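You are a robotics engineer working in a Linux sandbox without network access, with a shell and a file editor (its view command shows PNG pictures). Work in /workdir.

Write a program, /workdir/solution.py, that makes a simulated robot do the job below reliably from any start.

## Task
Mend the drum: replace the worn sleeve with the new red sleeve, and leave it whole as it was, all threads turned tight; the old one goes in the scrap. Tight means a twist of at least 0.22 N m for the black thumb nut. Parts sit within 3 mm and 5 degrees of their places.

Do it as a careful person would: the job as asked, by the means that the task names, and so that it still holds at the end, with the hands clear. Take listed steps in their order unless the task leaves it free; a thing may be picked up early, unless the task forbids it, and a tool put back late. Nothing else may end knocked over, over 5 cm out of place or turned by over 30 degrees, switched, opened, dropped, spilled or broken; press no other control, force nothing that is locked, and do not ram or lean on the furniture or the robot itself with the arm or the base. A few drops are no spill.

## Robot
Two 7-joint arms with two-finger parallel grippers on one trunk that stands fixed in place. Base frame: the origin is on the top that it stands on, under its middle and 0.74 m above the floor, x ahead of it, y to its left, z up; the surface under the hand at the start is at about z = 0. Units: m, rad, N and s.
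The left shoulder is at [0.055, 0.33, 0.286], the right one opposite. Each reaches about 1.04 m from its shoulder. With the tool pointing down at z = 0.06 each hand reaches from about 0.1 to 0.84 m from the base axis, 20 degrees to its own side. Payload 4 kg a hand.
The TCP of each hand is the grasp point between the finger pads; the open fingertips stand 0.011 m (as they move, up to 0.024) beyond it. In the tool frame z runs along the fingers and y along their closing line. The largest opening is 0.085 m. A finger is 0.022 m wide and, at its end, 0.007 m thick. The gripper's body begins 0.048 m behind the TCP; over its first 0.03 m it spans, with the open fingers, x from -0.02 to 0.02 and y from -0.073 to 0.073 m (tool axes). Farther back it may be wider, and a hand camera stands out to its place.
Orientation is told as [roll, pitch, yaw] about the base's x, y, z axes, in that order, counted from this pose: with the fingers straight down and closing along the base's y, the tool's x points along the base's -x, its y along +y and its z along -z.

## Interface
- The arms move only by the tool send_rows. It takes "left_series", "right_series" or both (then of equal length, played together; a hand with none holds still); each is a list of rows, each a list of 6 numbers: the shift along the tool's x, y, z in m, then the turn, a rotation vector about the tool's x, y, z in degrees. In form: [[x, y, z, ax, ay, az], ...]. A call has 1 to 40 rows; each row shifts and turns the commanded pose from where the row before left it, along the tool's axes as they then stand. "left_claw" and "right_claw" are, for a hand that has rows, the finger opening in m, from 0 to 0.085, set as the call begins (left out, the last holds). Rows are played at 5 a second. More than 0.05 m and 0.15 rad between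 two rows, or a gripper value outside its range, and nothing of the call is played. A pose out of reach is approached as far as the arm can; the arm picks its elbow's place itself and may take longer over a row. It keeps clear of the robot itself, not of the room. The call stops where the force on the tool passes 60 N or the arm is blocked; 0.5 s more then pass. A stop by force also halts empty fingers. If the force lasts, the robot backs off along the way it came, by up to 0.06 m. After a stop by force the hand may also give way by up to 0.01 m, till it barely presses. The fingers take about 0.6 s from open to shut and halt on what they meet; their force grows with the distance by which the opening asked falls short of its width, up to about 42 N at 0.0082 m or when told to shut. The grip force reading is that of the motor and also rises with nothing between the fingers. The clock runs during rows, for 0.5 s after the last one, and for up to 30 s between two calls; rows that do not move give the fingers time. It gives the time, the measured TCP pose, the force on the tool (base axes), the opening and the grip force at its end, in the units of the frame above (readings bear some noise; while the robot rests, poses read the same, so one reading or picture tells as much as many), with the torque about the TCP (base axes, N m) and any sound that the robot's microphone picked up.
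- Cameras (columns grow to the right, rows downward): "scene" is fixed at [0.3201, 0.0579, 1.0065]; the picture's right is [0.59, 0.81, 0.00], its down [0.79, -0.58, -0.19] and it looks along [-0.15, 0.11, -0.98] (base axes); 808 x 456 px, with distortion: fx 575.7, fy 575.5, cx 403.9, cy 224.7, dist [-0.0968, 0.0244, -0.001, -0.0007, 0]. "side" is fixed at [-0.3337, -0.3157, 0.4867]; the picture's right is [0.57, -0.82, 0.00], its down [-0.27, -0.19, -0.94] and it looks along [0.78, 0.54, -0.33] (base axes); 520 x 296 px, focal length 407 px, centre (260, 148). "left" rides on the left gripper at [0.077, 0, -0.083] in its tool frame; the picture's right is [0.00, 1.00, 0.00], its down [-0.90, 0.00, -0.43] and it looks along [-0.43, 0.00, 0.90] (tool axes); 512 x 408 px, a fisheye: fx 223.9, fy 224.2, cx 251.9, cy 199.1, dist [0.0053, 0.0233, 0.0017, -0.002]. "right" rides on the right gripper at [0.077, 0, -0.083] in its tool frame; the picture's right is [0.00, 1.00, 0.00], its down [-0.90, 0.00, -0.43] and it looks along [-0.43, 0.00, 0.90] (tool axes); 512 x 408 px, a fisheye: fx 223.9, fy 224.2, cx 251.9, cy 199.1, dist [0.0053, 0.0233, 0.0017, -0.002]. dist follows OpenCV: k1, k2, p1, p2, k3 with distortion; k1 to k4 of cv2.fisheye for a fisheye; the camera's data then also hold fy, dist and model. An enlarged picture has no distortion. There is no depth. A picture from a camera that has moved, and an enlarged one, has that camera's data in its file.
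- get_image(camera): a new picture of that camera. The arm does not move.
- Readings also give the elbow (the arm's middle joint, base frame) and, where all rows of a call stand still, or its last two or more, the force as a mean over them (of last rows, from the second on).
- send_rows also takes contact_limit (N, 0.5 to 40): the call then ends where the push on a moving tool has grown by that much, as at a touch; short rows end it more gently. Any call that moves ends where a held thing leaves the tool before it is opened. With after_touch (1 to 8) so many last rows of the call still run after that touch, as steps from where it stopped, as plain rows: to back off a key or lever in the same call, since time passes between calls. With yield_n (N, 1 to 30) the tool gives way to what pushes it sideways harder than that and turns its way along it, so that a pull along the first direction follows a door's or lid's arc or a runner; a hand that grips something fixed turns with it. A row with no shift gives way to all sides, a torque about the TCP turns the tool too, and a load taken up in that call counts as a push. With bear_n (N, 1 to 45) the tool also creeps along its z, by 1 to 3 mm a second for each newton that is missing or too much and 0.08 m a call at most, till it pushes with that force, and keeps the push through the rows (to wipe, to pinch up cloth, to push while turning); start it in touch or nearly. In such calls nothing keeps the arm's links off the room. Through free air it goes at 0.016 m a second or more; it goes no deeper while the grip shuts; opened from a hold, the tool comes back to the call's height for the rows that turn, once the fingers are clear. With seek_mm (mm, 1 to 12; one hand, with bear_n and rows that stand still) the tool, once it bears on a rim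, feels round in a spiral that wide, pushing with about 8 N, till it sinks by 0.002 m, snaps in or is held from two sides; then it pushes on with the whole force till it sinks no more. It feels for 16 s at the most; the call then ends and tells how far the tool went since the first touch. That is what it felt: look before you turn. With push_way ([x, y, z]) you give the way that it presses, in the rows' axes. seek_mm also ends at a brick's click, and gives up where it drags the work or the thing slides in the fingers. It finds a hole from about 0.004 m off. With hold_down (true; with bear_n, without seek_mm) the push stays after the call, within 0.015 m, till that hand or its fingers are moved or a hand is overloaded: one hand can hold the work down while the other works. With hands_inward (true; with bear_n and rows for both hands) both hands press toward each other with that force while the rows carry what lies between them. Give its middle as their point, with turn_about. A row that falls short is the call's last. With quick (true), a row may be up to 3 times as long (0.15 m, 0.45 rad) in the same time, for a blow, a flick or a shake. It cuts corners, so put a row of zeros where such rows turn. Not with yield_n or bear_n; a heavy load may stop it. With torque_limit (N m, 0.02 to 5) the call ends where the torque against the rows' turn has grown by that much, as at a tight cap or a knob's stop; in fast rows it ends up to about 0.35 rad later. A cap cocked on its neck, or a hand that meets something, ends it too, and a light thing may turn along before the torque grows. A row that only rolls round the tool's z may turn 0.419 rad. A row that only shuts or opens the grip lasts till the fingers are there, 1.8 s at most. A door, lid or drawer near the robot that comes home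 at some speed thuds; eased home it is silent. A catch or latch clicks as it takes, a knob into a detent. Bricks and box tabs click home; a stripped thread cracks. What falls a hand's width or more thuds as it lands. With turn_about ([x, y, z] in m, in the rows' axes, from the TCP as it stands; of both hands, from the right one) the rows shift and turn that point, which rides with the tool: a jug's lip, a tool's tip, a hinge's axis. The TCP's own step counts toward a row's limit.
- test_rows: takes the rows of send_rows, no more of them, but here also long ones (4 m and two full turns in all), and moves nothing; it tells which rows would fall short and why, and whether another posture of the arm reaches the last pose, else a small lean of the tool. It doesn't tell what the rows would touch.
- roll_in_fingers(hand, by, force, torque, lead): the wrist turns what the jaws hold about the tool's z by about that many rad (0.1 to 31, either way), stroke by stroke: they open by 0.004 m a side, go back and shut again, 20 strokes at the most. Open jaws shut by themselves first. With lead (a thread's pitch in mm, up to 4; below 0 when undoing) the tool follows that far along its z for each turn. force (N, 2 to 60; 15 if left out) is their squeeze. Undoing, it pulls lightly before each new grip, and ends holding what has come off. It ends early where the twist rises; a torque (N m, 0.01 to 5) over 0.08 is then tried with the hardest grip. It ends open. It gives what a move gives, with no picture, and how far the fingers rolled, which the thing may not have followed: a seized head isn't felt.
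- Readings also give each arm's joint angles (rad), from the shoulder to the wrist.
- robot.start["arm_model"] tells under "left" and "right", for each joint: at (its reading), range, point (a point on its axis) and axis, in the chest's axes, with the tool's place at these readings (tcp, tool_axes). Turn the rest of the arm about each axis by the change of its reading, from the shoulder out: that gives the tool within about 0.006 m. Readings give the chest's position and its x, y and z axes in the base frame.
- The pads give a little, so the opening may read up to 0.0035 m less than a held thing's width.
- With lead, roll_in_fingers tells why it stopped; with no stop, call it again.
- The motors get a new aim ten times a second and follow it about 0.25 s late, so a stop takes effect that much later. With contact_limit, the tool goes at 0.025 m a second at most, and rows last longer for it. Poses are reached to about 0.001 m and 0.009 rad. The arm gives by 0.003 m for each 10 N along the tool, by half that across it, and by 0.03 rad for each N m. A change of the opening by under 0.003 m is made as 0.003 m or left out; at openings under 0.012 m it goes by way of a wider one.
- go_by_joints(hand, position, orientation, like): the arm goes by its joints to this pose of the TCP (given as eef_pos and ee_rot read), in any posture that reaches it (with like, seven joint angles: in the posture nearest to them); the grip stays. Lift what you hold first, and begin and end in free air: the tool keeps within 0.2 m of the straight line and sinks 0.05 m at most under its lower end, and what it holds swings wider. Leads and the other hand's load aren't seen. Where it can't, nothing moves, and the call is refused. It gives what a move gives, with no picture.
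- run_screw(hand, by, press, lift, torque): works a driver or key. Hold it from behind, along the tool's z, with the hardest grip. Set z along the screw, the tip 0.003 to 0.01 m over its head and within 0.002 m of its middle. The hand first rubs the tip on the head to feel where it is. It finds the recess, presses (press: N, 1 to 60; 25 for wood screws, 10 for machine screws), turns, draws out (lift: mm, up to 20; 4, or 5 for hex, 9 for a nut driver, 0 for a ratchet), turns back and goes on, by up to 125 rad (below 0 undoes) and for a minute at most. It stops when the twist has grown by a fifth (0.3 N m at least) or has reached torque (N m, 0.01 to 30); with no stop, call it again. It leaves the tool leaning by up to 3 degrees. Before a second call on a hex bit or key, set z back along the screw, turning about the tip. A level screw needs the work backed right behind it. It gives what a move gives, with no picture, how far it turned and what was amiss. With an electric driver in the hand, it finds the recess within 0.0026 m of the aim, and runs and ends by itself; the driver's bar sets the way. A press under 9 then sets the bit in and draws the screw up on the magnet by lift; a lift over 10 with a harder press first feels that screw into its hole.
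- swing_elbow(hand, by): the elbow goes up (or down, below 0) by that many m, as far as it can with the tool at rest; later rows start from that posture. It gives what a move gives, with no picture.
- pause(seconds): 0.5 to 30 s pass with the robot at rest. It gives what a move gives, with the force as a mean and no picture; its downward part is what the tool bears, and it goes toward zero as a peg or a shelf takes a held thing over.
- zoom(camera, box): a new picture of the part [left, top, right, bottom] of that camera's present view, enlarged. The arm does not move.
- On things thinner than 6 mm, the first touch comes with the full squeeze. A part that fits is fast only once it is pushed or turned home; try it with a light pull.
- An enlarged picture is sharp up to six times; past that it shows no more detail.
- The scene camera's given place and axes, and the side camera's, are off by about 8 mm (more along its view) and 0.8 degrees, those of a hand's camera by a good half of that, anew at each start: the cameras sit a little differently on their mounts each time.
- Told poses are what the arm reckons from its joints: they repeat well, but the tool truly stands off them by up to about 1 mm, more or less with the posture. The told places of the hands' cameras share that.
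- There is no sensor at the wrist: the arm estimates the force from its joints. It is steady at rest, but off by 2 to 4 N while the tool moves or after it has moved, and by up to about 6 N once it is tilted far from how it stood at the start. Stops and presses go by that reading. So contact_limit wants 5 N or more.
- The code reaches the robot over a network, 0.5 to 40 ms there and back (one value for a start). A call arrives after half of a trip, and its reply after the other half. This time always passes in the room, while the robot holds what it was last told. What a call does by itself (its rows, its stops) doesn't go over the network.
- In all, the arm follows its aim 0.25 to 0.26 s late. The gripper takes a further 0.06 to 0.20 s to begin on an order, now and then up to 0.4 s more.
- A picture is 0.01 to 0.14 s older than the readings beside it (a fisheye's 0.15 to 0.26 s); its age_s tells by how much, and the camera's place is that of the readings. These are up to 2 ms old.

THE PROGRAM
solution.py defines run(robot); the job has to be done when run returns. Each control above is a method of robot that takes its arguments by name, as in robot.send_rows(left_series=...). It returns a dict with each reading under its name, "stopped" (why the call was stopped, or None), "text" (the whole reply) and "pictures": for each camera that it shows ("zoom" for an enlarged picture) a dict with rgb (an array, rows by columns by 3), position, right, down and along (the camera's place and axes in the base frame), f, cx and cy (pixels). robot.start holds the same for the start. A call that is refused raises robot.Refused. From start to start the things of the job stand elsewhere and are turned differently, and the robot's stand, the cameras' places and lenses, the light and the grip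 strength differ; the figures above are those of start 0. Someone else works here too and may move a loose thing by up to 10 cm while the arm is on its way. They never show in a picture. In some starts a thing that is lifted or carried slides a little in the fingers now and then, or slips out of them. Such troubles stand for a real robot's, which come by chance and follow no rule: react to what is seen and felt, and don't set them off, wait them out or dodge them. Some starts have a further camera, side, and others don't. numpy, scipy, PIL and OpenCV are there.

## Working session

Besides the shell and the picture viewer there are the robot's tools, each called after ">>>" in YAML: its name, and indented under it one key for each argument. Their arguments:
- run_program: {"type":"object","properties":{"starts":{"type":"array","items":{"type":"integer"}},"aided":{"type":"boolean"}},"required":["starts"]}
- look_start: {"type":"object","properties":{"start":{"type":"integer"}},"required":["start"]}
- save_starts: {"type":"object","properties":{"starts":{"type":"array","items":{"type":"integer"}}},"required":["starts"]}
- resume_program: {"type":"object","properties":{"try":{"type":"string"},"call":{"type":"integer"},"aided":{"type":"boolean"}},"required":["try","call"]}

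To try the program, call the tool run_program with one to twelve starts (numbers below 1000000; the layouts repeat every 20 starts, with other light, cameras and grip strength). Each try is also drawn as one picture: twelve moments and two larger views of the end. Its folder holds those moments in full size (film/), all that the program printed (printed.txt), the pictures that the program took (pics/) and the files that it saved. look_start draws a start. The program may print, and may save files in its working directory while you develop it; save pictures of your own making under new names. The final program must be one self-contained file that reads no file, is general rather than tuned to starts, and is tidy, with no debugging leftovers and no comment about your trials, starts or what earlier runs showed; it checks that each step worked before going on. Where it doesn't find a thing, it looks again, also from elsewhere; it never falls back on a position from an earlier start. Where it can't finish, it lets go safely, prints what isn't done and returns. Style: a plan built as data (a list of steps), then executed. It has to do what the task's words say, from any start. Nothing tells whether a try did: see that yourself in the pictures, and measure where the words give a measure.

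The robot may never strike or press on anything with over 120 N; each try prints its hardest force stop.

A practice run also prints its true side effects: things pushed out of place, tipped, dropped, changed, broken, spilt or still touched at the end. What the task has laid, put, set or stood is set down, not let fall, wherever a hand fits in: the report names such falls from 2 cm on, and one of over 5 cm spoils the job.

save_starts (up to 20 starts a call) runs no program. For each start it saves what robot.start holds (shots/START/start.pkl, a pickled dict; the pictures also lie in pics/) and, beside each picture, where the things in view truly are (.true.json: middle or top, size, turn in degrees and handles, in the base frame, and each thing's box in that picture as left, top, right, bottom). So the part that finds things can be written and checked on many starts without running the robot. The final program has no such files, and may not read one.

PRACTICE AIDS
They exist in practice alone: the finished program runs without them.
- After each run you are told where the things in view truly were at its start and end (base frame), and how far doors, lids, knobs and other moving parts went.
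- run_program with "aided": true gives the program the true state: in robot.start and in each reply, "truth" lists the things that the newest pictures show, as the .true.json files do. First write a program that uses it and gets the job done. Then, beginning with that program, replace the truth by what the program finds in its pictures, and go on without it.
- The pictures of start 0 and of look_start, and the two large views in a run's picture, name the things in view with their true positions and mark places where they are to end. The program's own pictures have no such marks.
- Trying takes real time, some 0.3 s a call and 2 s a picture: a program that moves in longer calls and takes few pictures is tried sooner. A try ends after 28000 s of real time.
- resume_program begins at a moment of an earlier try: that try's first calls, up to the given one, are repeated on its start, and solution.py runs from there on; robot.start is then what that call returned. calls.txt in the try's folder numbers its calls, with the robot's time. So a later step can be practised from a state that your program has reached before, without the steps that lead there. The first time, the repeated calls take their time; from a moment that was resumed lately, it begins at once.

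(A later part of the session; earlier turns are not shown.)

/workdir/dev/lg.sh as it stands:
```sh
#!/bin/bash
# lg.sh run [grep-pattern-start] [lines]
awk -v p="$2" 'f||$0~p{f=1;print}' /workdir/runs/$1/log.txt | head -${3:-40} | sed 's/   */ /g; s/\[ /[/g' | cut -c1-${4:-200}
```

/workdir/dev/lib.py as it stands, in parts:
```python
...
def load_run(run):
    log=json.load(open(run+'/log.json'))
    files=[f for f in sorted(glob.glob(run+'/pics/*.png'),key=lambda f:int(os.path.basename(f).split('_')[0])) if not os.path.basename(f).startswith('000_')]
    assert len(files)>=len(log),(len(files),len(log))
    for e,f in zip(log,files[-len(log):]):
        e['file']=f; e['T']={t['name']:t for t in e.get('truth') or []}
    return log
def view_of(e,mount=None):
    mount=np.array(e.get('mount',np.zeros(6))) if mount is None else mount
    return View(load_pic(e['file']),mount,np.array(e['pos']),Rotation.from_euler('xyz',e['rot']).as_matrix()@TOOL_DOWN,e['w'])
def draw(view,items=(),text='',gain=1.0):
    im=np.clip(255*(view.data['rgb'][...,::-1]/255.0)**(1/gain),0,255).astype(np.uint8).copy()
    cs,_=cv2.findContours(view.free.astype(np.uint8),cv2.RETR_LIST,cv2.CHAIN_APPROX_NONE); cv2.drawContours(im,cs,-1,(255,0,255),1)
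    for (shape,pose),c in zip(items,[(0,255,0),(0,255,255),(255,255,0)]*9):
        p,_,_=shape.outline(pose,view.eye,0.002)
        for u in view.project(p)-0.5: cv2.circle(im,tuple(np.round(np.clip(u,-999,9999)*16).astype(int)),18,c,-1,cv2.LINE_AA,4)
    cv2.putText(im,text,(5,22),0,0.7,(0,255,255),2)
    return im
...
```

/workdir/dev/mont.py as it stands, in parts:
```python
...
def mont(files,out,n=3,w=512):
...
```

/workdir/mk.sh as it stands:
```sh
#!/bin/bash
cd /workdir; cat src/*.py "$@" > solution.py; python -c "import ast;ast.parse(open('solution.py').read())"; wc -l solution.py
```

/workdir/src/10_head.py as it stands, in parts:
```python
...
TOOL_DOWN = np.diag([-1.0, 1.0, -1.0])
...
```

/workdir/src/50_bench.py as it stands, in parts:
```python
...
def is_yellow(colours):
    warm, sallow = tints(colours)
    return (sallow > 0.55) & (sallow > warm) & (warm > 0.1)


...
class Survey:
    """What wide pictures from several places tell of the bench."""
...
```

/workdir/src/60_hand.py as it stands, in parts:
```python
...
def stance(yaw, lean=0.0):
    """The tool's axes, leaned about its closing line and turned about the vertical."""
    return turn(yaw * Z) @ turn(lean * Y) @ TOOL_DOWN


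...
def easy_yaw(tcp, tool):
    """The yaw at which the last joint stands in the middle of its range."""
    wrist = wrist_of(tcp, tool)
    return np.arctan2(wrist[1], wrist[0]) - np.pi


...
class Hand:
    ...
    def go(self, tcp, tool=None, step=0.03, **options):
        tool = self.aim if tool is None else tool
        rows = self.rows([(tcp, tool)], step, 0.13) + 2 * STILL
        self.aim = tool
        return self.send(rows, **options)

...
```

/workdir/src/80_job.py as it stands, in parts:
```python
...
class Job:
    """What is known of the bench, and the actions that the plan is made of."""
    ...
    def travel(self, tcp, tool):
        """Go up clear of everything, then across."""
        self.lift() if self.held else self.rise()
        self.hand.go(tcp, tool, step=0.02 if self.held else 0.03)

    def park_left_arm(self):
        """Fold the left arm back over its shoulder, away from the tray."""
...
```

```bash
cd /workdir; cat dev/mont.py; python - <<'E'
import sys; sys.path.insert(0,'dev')
from lib import *
log=load_run('runs/015_start1')
vs=[view_of(e) for e in log[57:63]]
s=Survey(vs)
print(s.neutral)
ims=[]
for v in vs:
    im=draw(v); m=is_yellow(v.light-s.neutral); 
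    cs,_=cv2.findContours(m.astype(np.uint8),cv2.RETR_LIST,cv2.CHAIN_APPROX_NONE); cv2.drawContours(im,cs,-1,(255,0,0),1)
    ims.append(im)
cv2.imwrite('pics/m.png',np.vstack([np.hstack(ims[:3]),np.hstack(ims[3:])]))
E
```

```text
import sys,cv2,numpy as np
def mont(files,out,n=3,w=512):
    ims=[]
    for f in files:
        i=cv2.imread(f) if isinstance(f,str) else f
        s=w/i.shape[1]
        i=cv2.resize(i,None,fx=s,fy=s,interpolation=cv2.INTER_AREA if s<1 else cv2.INTER_CUBIC)
        if isinstance(f,str): cv2.putText(i,'/'.join(f.split('/')[-3:]).replace('/pics','')[:-4],(4,14),0,0.45,(0,255,255),1)
        ims.append(i)
    h=max(i.shape[0] for i in ims)
    ims=[np.pad(i,((0,h-i.shape[0]),(0,w-i.shape[1]),(0,0))) for i in ims]
    while len(ims)%n: ims.append(np.zeros_like(ims[0]))
    cv2.imwrite(out,np.vstack([np.hstack(ims[i:i+n]) for i in range(0,len(ims),n)]))
if __name__=='__main__':
    mont(sys.argv[4:],sys.argv[1],int(sys.argv[2]),int(sys.argv[3]))
[4.75 4.74 4.71]
```

View /workdir/pics/m.png

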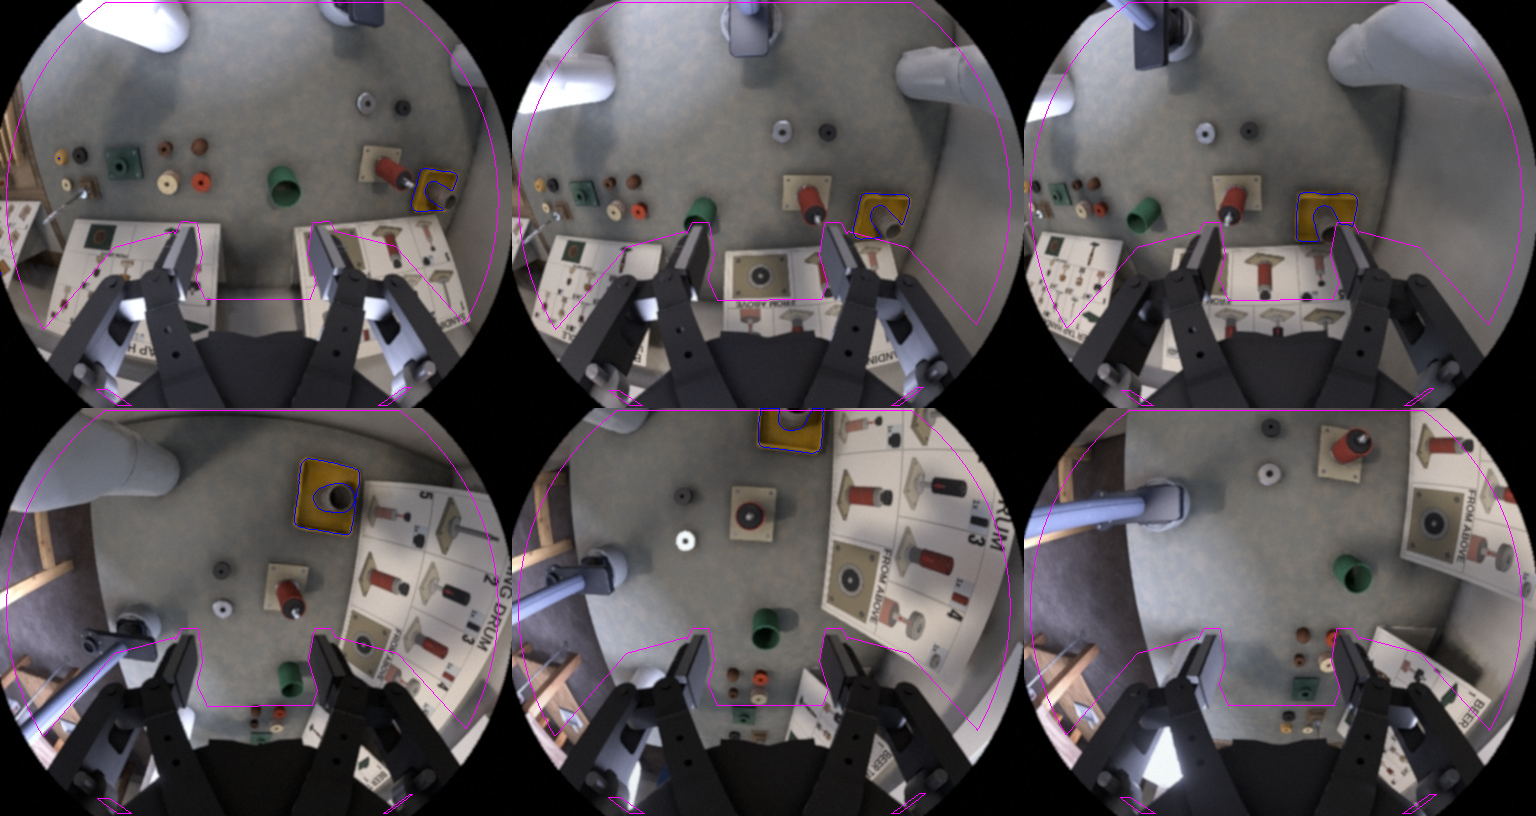

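```bash
cd /workdir; python - <<'E'
import sys; sys.path.insert(0,'dev')
from lib import *
log=load_run('runs/015_start5')
idx=[i for i,e in enumerate(log) if e['tag']=='wide_view']
print(idx)
s=Survey([view_of(e) for e in log[13:19]])
sel=[i for i in idx if abs(log[i]['pos'][2]-0.34)>0.01]
print(sel)
ims=[]
for i in sel[-6:]:
    v=view_of(log[i]); im=draw(v,text=str(i)); m=is_yellow(v.light-s.neutral); 
    cs,_=cv2.findContours(m.astype(np.uint8),cv2.RETR_LIST,cv2.CHAIN_APPROX_NONE); cv2.drawContours(im,cs,-1,(255,0,0),1)
    ims.append(im)
mont(ims,'pics/m.png',3,512)
E
dev/lg.sh 015_start5 "== put the worn" 170 220 | grep -v " send " | head -24
```

```text
[0, 1, 2, 3, 4, 5, 13, 14, 15, 16, 17, 18, 28, 36, 44, 45, 46, 47, 48, 49, 50, 52, 53, 54, 55, 56, 57, 58, 60, 61, 62, 63, 64, 65, 66, 68, 69, 70, 71, 72, 73, 74, 76, 78, 79, 80, 81, 82, 83, 85, 114, 115, 116, 117, 118, 119, 120, 121, 122, 123, 124, 125, 126, 127, 128, 129, 130, 131, 132, 133, 134, 135, 136, 137, 138, 139, 140, 141, 142, 143, 144, 145, 146, 147, 148, 149]
[28, 36, 44, 52, 60, 68, 76, 85]
 370.5 == put the worn sleeve in the scrap
 373.5 grip worn sleeve cost 0.38 yaw -2.36 lean 25
 381.1 glance worn sleeve pic 41 q 0.78 world [375.6 158.8 62.2] tilt 0.2 true [375. 160. 62.] 0
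 388.4 gauge worn sleeve pic 42 q 0.70 hold [-8.6 0.3 30.4] tilt 25.1 world [375.8 158.8 61.5] foot 24.0 true [375. 160. 62.] 0
 395.4 gauge worn sleeve pic 43 q 0.59 hold [-9.1 0. 30.2] tilt 25.6 world [376.3 160.4 202.5] foot 164.8 true [376. 161. 203.] 0
 398.4 gauge worn sleeve pic 44 q 0.56 hold [-8.8 0.2 29.9] tilt 25.6 world [379.2 334.1 202.6] foot 165.0 true [379. 335. 202.] 0
 420.2 still_there in the tray False
 426.3 gauge worn sleeve pic 52 q 0.56 hold [-9.3 -0.7 30.6] tilt 24.4 world [378.1 335.2 201.4] foot 163.4 true [378. 336. 202.] 2
 448.1 still_there in the tray False
 454.2 gauge worn sleeve pic 60 q 0.59 hold [-9.2 -0.6 30.5] tilt 24.3 world [379.8 335.1 201.7] foot 164.2 true [380. 336. 202.] 0
 476.0 still_there in the tray False
 476.0 !! TROUBLE Trouble the place in the tray keeps changing
 482.1 gauge worn sleeve pic 68 q 0.72 hold [-9.8 -0.5 30.2] tilt 23.3 world [380.4 333.9 201.3] foot 163.5 true [380. 335. 202.] 1
 503.8 still_there in the tray False
 509.9 gauge worn sleeve pic 76 q 0.64 hold [-9.1 -0.6 38.8] tilt 15.7 world [385.9 337.9 194. ] foot 154.0 true [386. 339. 195.] 8
 511.4 gauge worn sleeve pic 78 q 0.61 hold [-9.1 -0.5 39.3] tilt 15.6 world [385.5 338.2 205.6] foot 165.6 true [385. 339. 207.] 8
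 533.1 still_there in the tray False
 539.2 gauge worn sleeve pic 85 q 0.84 hold [-9.3 -0.1 38.6] tilt 15.8 world [386.8 333.2 201.7] foot 164.1 true [387. 335. 202.] 0
 539.2 still_there in the tray True
 539.2 landing cost 0.76 yaw -2.09 lean 16 [385. 335. 0.]
 545.5 gauge worn sleeve pic 87 q 0.61 hold [-9.4 0. 38.9] tilt 15.8 world [384.2 334.8 82.8] foot 45.2 true [384. 336. 83.] 0
 550.4 gauge worn sleeve pic 88 q 0.74 hold [-9.2 0.2 39. ] tilt 15.8 world [385.2 335.7 41.1] foot 3.5 true [385. 337. 42.] 0
 554.5 glance worn sleeve pic 89 q 0.82 world [385.5 335.5 41.8] tilt 0.1 true [385. 337. 42.] 0
 554.5 == slide the red sleeve on
```

View /workdir/pics/m.png

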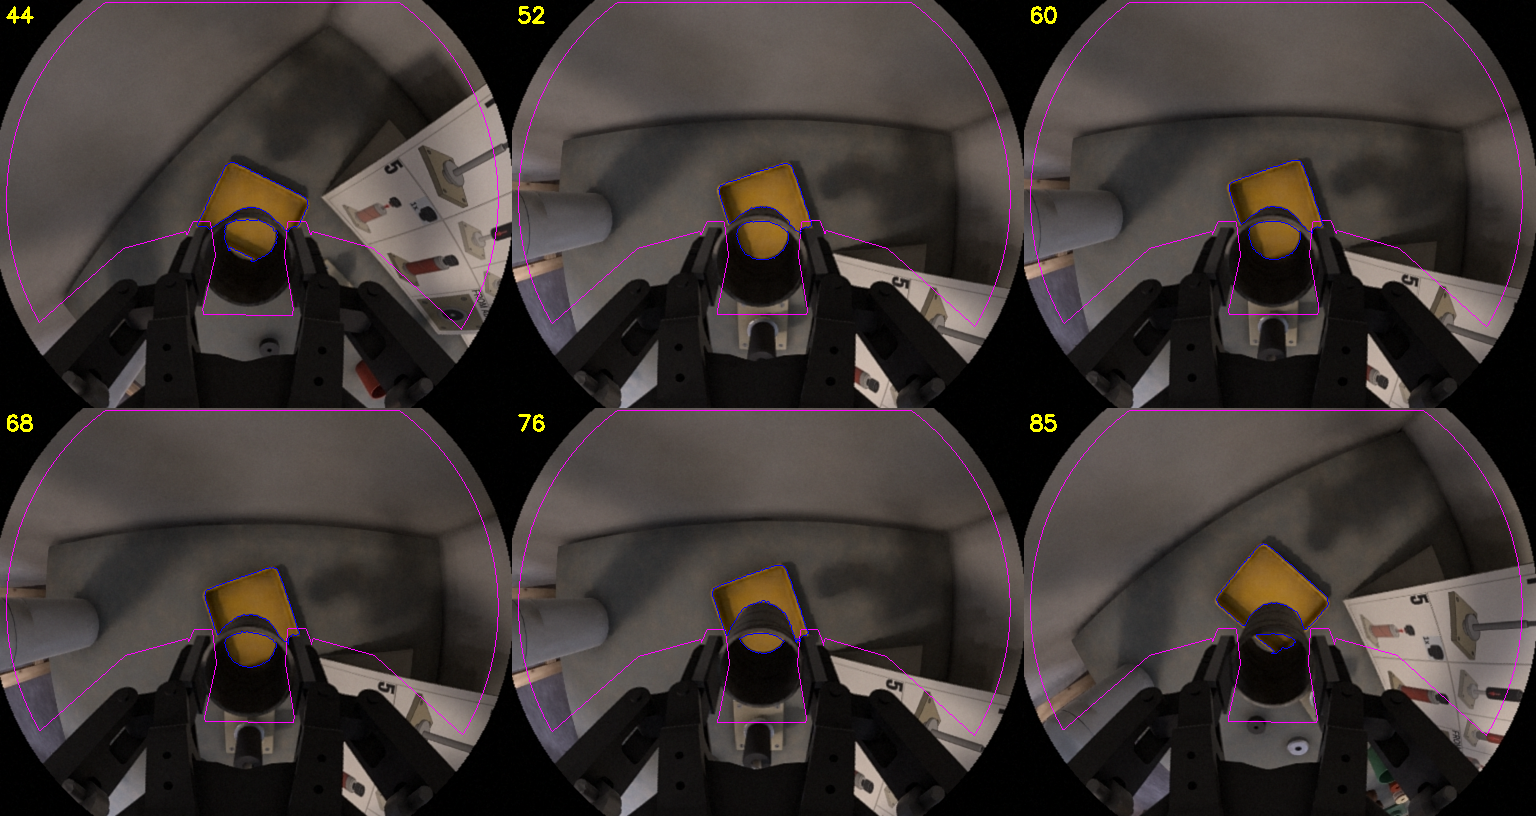

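```bash
cd /workdir; for r in 015_start11 015_start13 015_start1 015_start5; do echo $r; grep -E " roll |TROUBLE" runs/$r/log.txt | sed 's/   */ /g' | cut -c1-330 | head -8; done; dev/lg.sh 015_start11 "== undo" 22 200; head -c 1500 runs/015_start11/calls.txt | tail -c 600
```

```text
015_start11
 140.2 #54 roll 0 pos [201. -45.5 142.5] F [ 0.6 -0.9 0.5] Tz 0.01 w 50.5 g 0 el 0.55 by=-21 lead=-1.25 force=40 fingers rolled: -12.392 strokes: 5
 158.7 #60 roll 0 pos [201.6 -46.5 144.6] F [1.3 0.1 1.3] Tz 0.06 w 33.4 g 34 el 0.55 by=-21 lead=-1.25 force=40 the arm was blocked (forearm on something outside); the commanded pose is now the measured one fingers rolled: -2.356 strokes: 2
 176.7 #66 roll 0 pos [201.2 -47.1 144.9] F [ 0.5 -2.3 3.1] Tz 0.01 w 32.7 g 34 el 0.58 by=-21 lead=-1.25 force=40 the arm was blocked; the commanded pose is now the measured one fingers rolled: -1.972 strokes: 2
 194.2 #72 roll 0 pos [201.6 -46.5 144.5] F [ 2.9 -0.8 1.2] Tz 0.04 w 33.4 g 34 el 0.55 by=-21 lead=-1.25 force=40 the arm was blocked (forearm on something outside); the commanded pose is now the measured one fingers rolled: -2.356 strokes: 2
 212.1 #78 roll 0 pos [201.8 -47.2 145. ] F [-0.7 -0.7 1.8] Tz 0.05 w 33.4 g 34 el 0.56 by=-21 lead=-1.25 force=40 the arm was blocked (forearm on something outside); the commanded pose is now the measured one fingers rolled: -2.356 strokes: 2
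 212.1 !! TROUBLE Trouble the nut does not come off its thread
 229.8 #84 roll 0 pos [201.2 -47.3 146.1] F [ 1.5 -0.1 1.5] Tz 0.18 w 32.7 g 34 el 0.58 by=-21 lead=-1.25 force=40 the arm was blocked (upper arm on something outside); the commanded pose is now the measured one fingers rolled: -2.356 strokes: 2
 231.9 !! TROUBLE Trouble stopped in row 3 (right hand): the arm was blocked (upper arm on something outside); the commanded pose is now the measured one
015_start13
 138.8 #54 roll 0 pos [201.5 -45.7 144.7] F [-1.2 0.2 1.4] Tz 0.07 w 50.3 g 0 el 0.56 by=-21 lead=-1.25 force=40 fingers rolled: -12.392 strokes: 5
 156.9 #60 roll 0 pos [201.7 -45.8 145. ] F [-1.2 -0.2 1.3] Tz 0.08 w 33.7 g 29 el 0.55 by=-21 lead=-1.25 force=40 the arm was blocked; the commanded pose is now the measured one fingers rolled: -2.356 strokes: 2
 175.2 #66 roll 0 pos [201.8 -46.1 145.5] F [-0.7 -1.2 -0.2] Tz 0.12 w 33.3 g 28 el 0.55 by=-21 lead=-1.25 force=40 the arm was blocked (forearm on something outside); the commanded pose is now the measured one fingers rolled: -2.356 strokes: 2
 193.0 #72 roll 0 pos [201.9 -46.4 145.2] F [-0.9 -0.7 0.5] Tz 0.08 w 34.0 g 29 el 0.55 by=-21 lead=-1.25 force=40 the arm was blocked (forearm on something outside); the commanded pose is now the measured one fingers rolled: -2.339 strokes: 2
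 210.8 #78 roll 0 pos [201.8 -47.2 146.9] F [-1.4 -1. -1.5] Tz 0.02 w 33.7 g 29 el 0.56 by=-21 lead=-1.25 force=40 the arm was blocked (upper arm on something outside); the commanded pose is now the measured one fingers rolled: -2.356 strokes: 2
 210.8 !! TROUBLE Trouble the nut does not come off its thread
 228.5 #84 roll 0 pos [202.2 -46.5 147. ] F [-0.9 -1. -0.2] Tz 0.05 w 32.9 g 29 el 0.56 by=-21 lead=-1.25 force=40 the arm was blocked (forearm on something outside); the commanded pose is now the measured one fingers rolled: -2.356 strokes: 2
 246.4 #90 roll 0 pos [201.5 -45.7 148.2] F [ 0.4 -1.3 -0.3] Tz 0.03 w 33.7 g 29 el 0.55 by=-21 lead=-1.25 force=40 the arm was blocked (forearm on something outside); the commanded pose is now the measured one fingers rolled: -2.356 strokes: 2
015_start1
 154.4 #54 roll 0 pos [324.8 109.8 143.4] F [-0.4 -0.6 1.1] Tz -0.15 w 50.0 g 0 el 0.57 by=-21 lead=-1.25 force=40 fingers rolled: -14.835 strokes: 6
 242.1 #60 roll 0 pos [325.3 110.3 146. ] F [-1.2 -0.3 1.3] Tz -0.12 w 50.4 g 0 el 0.56 by=-21 lead=-1.25 force=40 fingers rolled: -14.835 strokes: 6
 294.0 #66 roll 0 pos [325.5 109.9 153.4] F [-0.4 -0.2 0.6] Tz -0.08 w 33.1 g 40 el 0.56 by=-21 lead=-1.25 force=40 it has come off its thread and is still held fingers rolled: -8.552 strokes: 4
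 465.1 !! TROUBLE Slipped stopped in row 7 (right hand): the held thing left the tool; the commanded pose is now the measured one
 485.9 !! TROUBLE Missing the scrap tray is not to be seen
 501.5 !! TROUBLE Missing the scrap tray is not to be seen
 518.0 !! TROUBLE Missing the scrap tray is not to be seen
 533.6 !! TROUBLE Missing the scrap tray is not to be seen
015_start5
 155.6 #54 roll 0 pos [375.3 158.9 144.1] F [-0.9 0.9 -0.6] Tz 0.15 w 50.4 g 0 el 0.55 by=-21 lead=-1.25 force=40 fingers rolled: -14.661 strokes: 6
 243.1 #60 roll 0 pos [375.7 159.5 146.9] F [-1.2 0.8 0.8] Tz -0.08 w 50.4 g 0 el 0.54 by=-21 lead=-1.25 force=40 fingers rolled: -14.661 strokes: 6
 311.2 #66 roll 0 pos [376.1 159.1 152.8] F [ 0. -0.1 -1.7] Tz 0.04 w 33.6 g 33 el 0.54 by=-21 lead=-1.25 force=40 it has come off its thread and is still held fingers rolled: -11.519 strokes: 5
 476.0 !! TROUBLE Trouble the place in the tray keeps changing
 754.9 #297 roll 0 pos [375.5 159.3 146.3] F [0. 1.3 0. ] Tz 0.03 w 48.8 g 0 el 0.57 by=21 lead=1.25 force=20 orque=0.3 fingers rolled: 16.93 strokes: 6
 832.4 #303 roll 0 pos [375.4 159.7 144.2] F [0.3 1.2 0.2] Tz -0.13 w 50.4 g 0 el 0.57 by=21 lead=1.25 force=20 orque=0.3 fingers rolled: 16.93 strokes: 6
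 864.3 #309 roll 0 pos [375.5 159.5 141.7] F [ 0.8 1. -1.1] Tz -0.01 w 50.4 g 0 el 0.58 by=21 lead=1.25 force=20 orque=0.3 the twist at the wrist rose to the torque asked for fingers rolled: 3.735 strokes: 3
 919.0 !! TROUBLE Missing the scrap tray is not to be seen
 67.6 == undo the nut
 70.6 #48 send 9 pos [201.2 -45.6 191.3] F [0.1 -1.1 0.7] Tz -0.11 w 85.1 g 0 el 0.70 
 71.9 #49 send 4 pos [200.4 -45. 186.2] F [-0.8 -0.9 2.9] Tz 0.1 w 58.1 g 0 el 0.70 limit=10 _claw=0.0576 
 71.9 glance nut pic 23 q 0.76 world [200.6 -45.2 124.9] tilt 0.1 true [202. -46. 125.] 0
 73.8 #51 send 6 pos [200.6 -45.4 170.5] F [0.6 0.1 3.5] Tz 0.14 w 58.1 g 0 el 0.69 limit=7 
 76.1 #52 send 9 pos [200.6 -45.3 140.3] F [-2.7 -0.5 3.8] Tz 0.09 w 58.1 g 0 el 0.68 limit=7 
 77.2 #53 send 3 pos [200.6 -45.2 140.4] F [-2.7 -0.5 3.9] Tz 0.08 w 58.1 g 0 el 0.68 
 140.2 #54 roll 0 pos [201. -45.5 142.5] F [0.6 -0.9 0.5] Tz 0.01 w 50.5 g 0 el 0.55 by=-21 lead=-1.25 force=40 fingers rolled: -12.392 strokes: 5
 145.7 #55 send 25 pos [201.3 -45.7 188.6] F [0.1 -0.1 1.9] Tz 0.18 w 57.4 g 0 el 0.69 limit=10 _claw=0.0576 
 145.7 glance nut pic 24 q 0.76 world [200.5 -45.4 127.9] tilt 0.3 true [202. -46. 128.] 0
 147.6 #57 send 6 pos [200.6 -45.2 173. ] F [-0.3 -1.3 3. ] Tz 0.25 w 57.4 g 0 el 0.68 limit=7 
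 149.7 #58 send 8 pos [200.6 -44.8 143.6] F [-0.9 -0.7 1.7] Tz 0.02 w 57.4 g 0 el 0.67 limit=7 
 150.8 #59 send 3 pos [200.4 -45.8 143.7] F [-1.8 -0.1 2. ] Tz -0.04 w 57.4 g 0 el 0.68 
 158.7 #60 roll 0 pos [201.6 -46.5 144.6] F [1.3 0.1 1.3] Tz 0.06 w 33.4 g 34 el 0.55 by=-21 lead=-1.25 force=40 the arm was blocked (forearm on something outside); the commanded pose is now the measu
 164.4 #61 send 26 pos [201.2 -46.5 189.9] F [-1.6 -0.8 0. ] Tz 0.05 w 58.5 g 0 el 0.69 limit=10 _claw=0.0576 
 164.4 glance nut pic 25 q 0.76 world [200.5 -45.6 128.4] tilt 0.3 true [202. -46. 129.] 0
 166.3 #63 send 6 pos [200.1 -45.1 174. ] F [-1.2 0. 2. ] Tz 0.25 w 58.5 g 0 el 0.68 limit=7 
 168.7 #64 send 9 pos [201. -45.8 144. ] F [-0.6 2.5 3.4] Tz 0.22 w 58.5 g 0 el 0.67 limit=7 
 169.8 #65 send 3 pos [201. -45.8 144.1] F [-0.5 2.6 3.4] Tz 0.22 w 58.5 g 0 el 0.67 
 176.7 #66 roll 0 pos [201.2 -47.1 144.9] F [0.5 -2.3 3.1] Tz 0.01 w 32.7 g 34 el 0.58 by=-21 lead=-1.25 force=40 the arm was blocked; the commanded pose is now the measured one fingers rolled: -1.972
 181.4 #67 send 21 pos [200.1 -45.3 189.8] F [1.1 0.4 0.8] Tz -0.01 w 57.8 g 0 el 0.69 limit=10 _claw=0.0576 
 181.4 glance nut pic 26 q 0.77 world [200.5 -45.4 128.6] tilt 0.1 true [202. -46. 129.] 0
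s
49 71.9 s send_rows
50 71.9 s zoom
51 73.8 s send_rows
52 76.1 s send_rows
53 77.2 s send_rows
54 140.2 s roll_in_fingers
55 145.7 s send_rows
56 145.7 s zoom
57 147.6 s send_rows
58 149.7 s send_rows
59 150.8 s send_rows
60 158.7 s roll_in_fingers
61 164.4 s send_rows
62 164.4 s zoom
63 166.3 s send_rows
64 168.7 s send_rows
65 169.8 s send_rows
66 176.7 s roll_in_fingers
67 181.4 s send_rows
68 181.4 s zoom
69 183.3 s send_rows
70 185.7 s send_rows
71 186.8 s send_rows
72 194.2 s roll_in_fingers
73 199.5 s send_rows
74 199.5 s zoom
75 201.4 s send_rows
76 203.5 s send_rows
77 204.7 s send_
```

```bash
cd /workdir; cat > dev/e8.py <<'E'


def run(robot):
    np.set_printoptions(precision=2,suppress=True,linewidth=200)
    job=Job(robot); hand=job.hand
    print([r for r in robot.start['arm_model']['right']['range']])
    job.park_left_arm()
    def show(tag):
        r=robot.pause(seconds=0.5); print(tag,'el',np.array(r['right_elbow']),'q',np.array(r['right_joint angles']))
    for p in ([0.202,-0.046,0.16],[0.36,0.12,0.22]):
        p=np.array(p); e=easy_yaw(p,TOOL_DOWN)
        job.travel(p+0.05*Z,stance(e+1.2)); hand.go(p)
        for q in [1.2,1.8,2.4,2.7,2.4,1.8,1.2,0.6,0,-0.6,-1.2,-1.8,-2.4,-1.8,-1.2,-0.6,0,0.6,1.2,1.8,2.4,0,2.4,0,2.4,0,2.4]:
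            try: hand.go(p,stance(e+q))
            except Trouble as t: print(t)
            show('%.1f'%q)
E
./mk.sh dev/e8.py
```

```text
1383 solution.py
```

>>> run_program:
  starts: [5]

```text
start 5: the program ran to its end; ended at 210 s after 116 calls; force stops 0; side effects: none; picture: runs/016_start5/film.png
truly, at the start (base frame, m): red sleeve middle [0.324, -0.038, 0.038], turned 106.0 degrees; clamp washer middle [0.375, 0.16, 0.107], turned -90.0 degrees; black thumb nut middle [0.375, 0.16, 0.125], turned -90.0 degrees; worn sleeve middle [0.375, 0.16, 0.062], turned -90.0 degrees; scrap top [0.382, 0.339, 0.004], turned -71.0 degrees; leaflet middle [0.572, 0.075, 0.133], turned -90.0 degrees; wide green sleeve middle [0.415, -0.06, 0.038], turned 90.0 degrees; scrap tray middle [0.382, 0.339, 0.015], turned -71.0 degrees; red cone ring middle [0.415, -0.22, 0.012], turned -90.0 degrees; domed knob middle [0.345, -0.22, 0.016], turned 90.0 degrees
truly, at the end (base frame, m): red sleeve middle [0.324, -0.038, 0.038], turned 106.0 degrees; clamp washer middle [0.375, 0.16, 0.107], turned -90.0 degrees; black thumb nut middle [0.375, 0.16, 0.125], turned -90.0 degrees; worn sleeve middle [0.375, 0.16, 0.062], turned -90.0 degrees; scrap top [0.382, 0.339, 0.004], turned -71.0 degrees; leaflet middle [0.572, 0.075, 0.133], turned -90.0 degrees; wide green sleeve middle [0.415, -0.06, 0.038], turned 90.0 degrees; scrap tray middle [0.382, 0.339, 0.015], turned -71.0 degrees; domed knob middle [0.345, -0.22, 0.016], turned 90.0 degrees; red cone ring middle [0.415, -0.22, 0.012], turned -90.0 degrees
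.77  1.66]
2.4 el [ 0.14 -0.26  0.69] q [ 0.75  0.27 -0.43  2.12  0.16  0.78  2.21]
0.0 el [ 0.11 -0.24  0.69] q [ 1.14  0.24  0.05  2.13 -0.02  0.77  0.02]
2.4 el [ 0.14 -0.26  0.69] q [ 0.74  0.27 -0.44  2.12  0.16  0.78  2.21]
0.0 el [ 0.11 -0.24  0.7 ] q [ 1.13  0.24  0.04  2.13 -0.02  0.78  0.01]
2.4 el [ 0.15 -0.26  0.69] q [ 0.72  0.27 -0.46  2.12  0.17  0.78  2.2 ]
0.0 el [ 0.11 -0.24  0.69] q [ 1.11  0.24  0.01  2.13 -0.    0.77 -0.  ]
2.4 el [ 0.15 -0.26  0.69] q [ 0.74  0.27 -0.45  2.12  0.16  0.79  2.21]
1.2 el [ 0.21 -0.14  0.63] q [ 0.91  0.62 -0.12  1.27  0.07  1.25  1.14]
1.8 el [ 0.23 -0.15  0.63] q [ 0.85  0.63 -0.24  1.27  0.15  1.26  1.69]
2.4 el [ 0.25 -0.16  0.62] q [ 0.76  0.65 -0.4   1.27  0.25  1.26  2.21]
2.7 el [ 0.26 -0.16  0.62] q [ 0.72  0.67 -0.48  1.27  0.3   1.27  2.48]
2.4 el [ 0.25 -0.16  0.62] q [ 0.76  0.65 -0.41  1.27  0.25  1.27  2.21]
1.8 el [ 0.23 -0.15  0.63] q [ 0.85  0.63 -0.24  1.28  0.15  1.25  1.69]
1.2 el [ 0.21 -0.14  0.63] q [ 0.92  0.62 -0.11  1.28  0.07  1.25  1.15]
0.6 el [ 0.2  -0.13  0.63] q [ 0.99  0.62  0.02  1.28 -0.02  1.25  0.61]
0.0 el [ 0.18 -0.12  0.63] q [ 1.09  0.61  0.19  1.29 -0.12  1.25  0.08]
-0.6 el [ 0.16 -0.11  0.63] q [ 1.16  0.62  0.33  1.29 -0.2   1.26 -0.46]
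-1.2 el [ 0.15 -0.1   0.62] q [ 1.23  0.64  0.46  1.29 -0.28  1.28 -1.  ]
-1.8 el [ 0.13 -0.08  0.62] q [ 1.32  0.66  0.62  1.3  -0.38  1.3  -1.52]
-2.4 el [ 0.12 -0.06  0.61] q [ 1.38  0.69  0.75  1.3  -0.46  1.32 -2.06]
-1.8 el [ 0.13 -0.08  0.62] q [ 1.32  0.66  0.63  1.3  -0.38  1.3  -1.52]
-1.2 el [ 0.15 -0.09  0.62] q [ 1.24  0.64  0.47  1.29 -0.28  1.28 -0.99]
-0.6 el [ 0.17 -0.11  0.63] q [ 1.15  0.62  0.31  1.3  -0.19  1.25 -0.47]
0.0 el [ 0.18 -0.12  0.63] q [ 1.09  0.61  0.18  1.29 -0.11  1.25  0.07]
0.6 el [ 0.2  -0.13  0.63] q [ 0.99  0.61  0.03  1.28 -0.02  1.24  0.6 ]
1.2 el [ 0.21 -0.14  0.63] q [ 0.92  0.62 -0.11  1.28  0.07  1.25  1.14]
1.8 el [ 0.23 -0.15  0.63] q [ 0.84  0.63 -0.26  1.27  0.16  1.26  1.67]
2.4 el [ 0.24 -0.16  0.62] q [ 0.77  0.65 -0.39  1.27  0.25  1.26  2.21]
0.0 el [ 0.18 -0.12  0.63] q [ 1.07  0.62  0.17  1.28 -0.1   1.25  0.08]
2.4 el [ 0.25 -0.16  0.62] q [ 0.77  0.65 -0.39  1.27  0.25  1.27  2.21]
0.0 el [ 0.18 -0.12  0.63] q [ 1.08  0.62  0.17  1.28 -0.11  1.25  0.07]
2.4 el [ 0.25 -0.16  0.62] q [ 0.77  0.65 -0.39  1.27  0.24  1.27  2.22]
0.0 el [ 0.18 -0.12  0.63] q [ 1.08  0.61  0.18  1.28 -0.11  1.25  0.08]
2.4 el [ 0.25 -0.16  0.62] q [ 0.77  0.65 -0.39  1.27  0.24  1.26  2.21]
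```

```bash
cd /workdir; head -24 runs/016_start5/printed.txt; grep -o '"right_elbow[^]]*]' -r runs/015_start11/*.json | head -2; ls runs/015_start11/film
```

```text
[[-3.05433, 3.05433], [-2.19911, 2.19911], [-3.05433, 3.05433], [0.03491, 2.53073], [-3.05433, 3.05433], [-2.04204, 2.04204], [-3.05433, 3.05433]]
1.2 el [ 0.12 -0.25  0.69] q [ 0.94  0.25 -0.2   2.13  0.07  0.77  1.11]
1.8 el [ 0.14 -0.26  0.69] q [ 0.82  0.26 -0.34  2.12  0.12  0.78  1.66]
2.4 el [ 0.14 -0.26  0.69] q [ 0.74  0.27 -0.44  2.12  0.16  0.78  2.21]
2.7 el [ 0.15 -0.26  0.69] q [ 0.68  0.28 -0.52  2.12  0.19  0.78  2.48]
2.4 el [ 0.15 -0.26  0.69] q [ 0.73  0.27 -0.45  2.12  0.17  0.78  2.21]
1.8 el [ 0.14 -0.26  0.69] q [ 0.82  0.26 -0.34  2.13  0.12  0.78  1.66]
1.2 el [ 0.13 -0.25  0.69] q [ 0.91  0.25 -0.23  2.12  0.07  0.78  1.11]
0.6 el [ 0.12 -0.25  0.69] q [ 1.04  0.24 -0.07  2.13  0.02  0.78  0.56]
0.0 el [ 0.11 -0.24  0.7 ] q [ 1.12  0.24  0.03  2.13 -0.02  0.78  0.01]
-0.6 el [ 0.1  -0.24  0.7 ] q [ 1.21  0.23  0.13  2.14 -0.04  0.77 -0.56]
-1.2 el [ 0.09 -0.24  0.7 ] q [ 1.3   0.23  0.23  2.14 -0.08  0.77 -1.12]
-1.8 el [ 0.08 -0.23  0.69] q [ 1.43  0.24  0.4   2.15 -0.13  0.78 -1.66]
-2.4 el [ 0.07 -0.22  0.69] q [ 1.52  0.25  0.51  2.15 -0.17  0.78 -2.21]
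-1.8 el [ 0.08 -0.23  0.69] q [ 1.41  0.24  0.37  2.14 -0.12  0.78 -1.67]
-1.2 el [ 0.09 -0.24  0.69] q [ 1.3   0.24  0.24  2.14 -0.08  0.78 -1.12]
-0.6 el [ 0.1  -0.24  0.69] q [ 1.24  0.24  0.16  2.14 -0.05  0.77 -0.56]
0.0 el [ 0.11 -0.24  0.69] q [ 1.12  0.24  0.03  2.13 -0.01  0.77  0.01]
0.6 el [ 0.12 -0.25  0.69] q [ 1.02  0.24 -0.1   2.13  0.04  0.78  0.55]
1.2 el [ 0.12 -0.25  0.69] q [ 0.94  0.24 -0.19  2.13  0.07  0.77  1.11]
1.8 el [ 0.13 -0.26  0.69] q [ 0.83  0.26 -0.33  2.13  0.12  0.77  1.66]
2.4 el [ 0.14 -0.26  0.69] q [ 0.75  0.27 -0.43  2.12  0.16  0.78  2.21]
0.0 el [ 0.11 -0.24  0.69] q [ 1.14  0.24  0.05  2.13 -0.02  0.77  0.02]
2.4 el [ 0.14 -0.26  0.69] q [ 0.74  0.27 -0.44  2.12  0.16  0.78  2.21]
00_0s.png
01_18s.png
02_31s.png
03_53s.png
04_74s.png
05_159s.png
06_181s.png
07_217s.png
08_267s.png
09_319s.png
10_356s.png
11_409s.png
```

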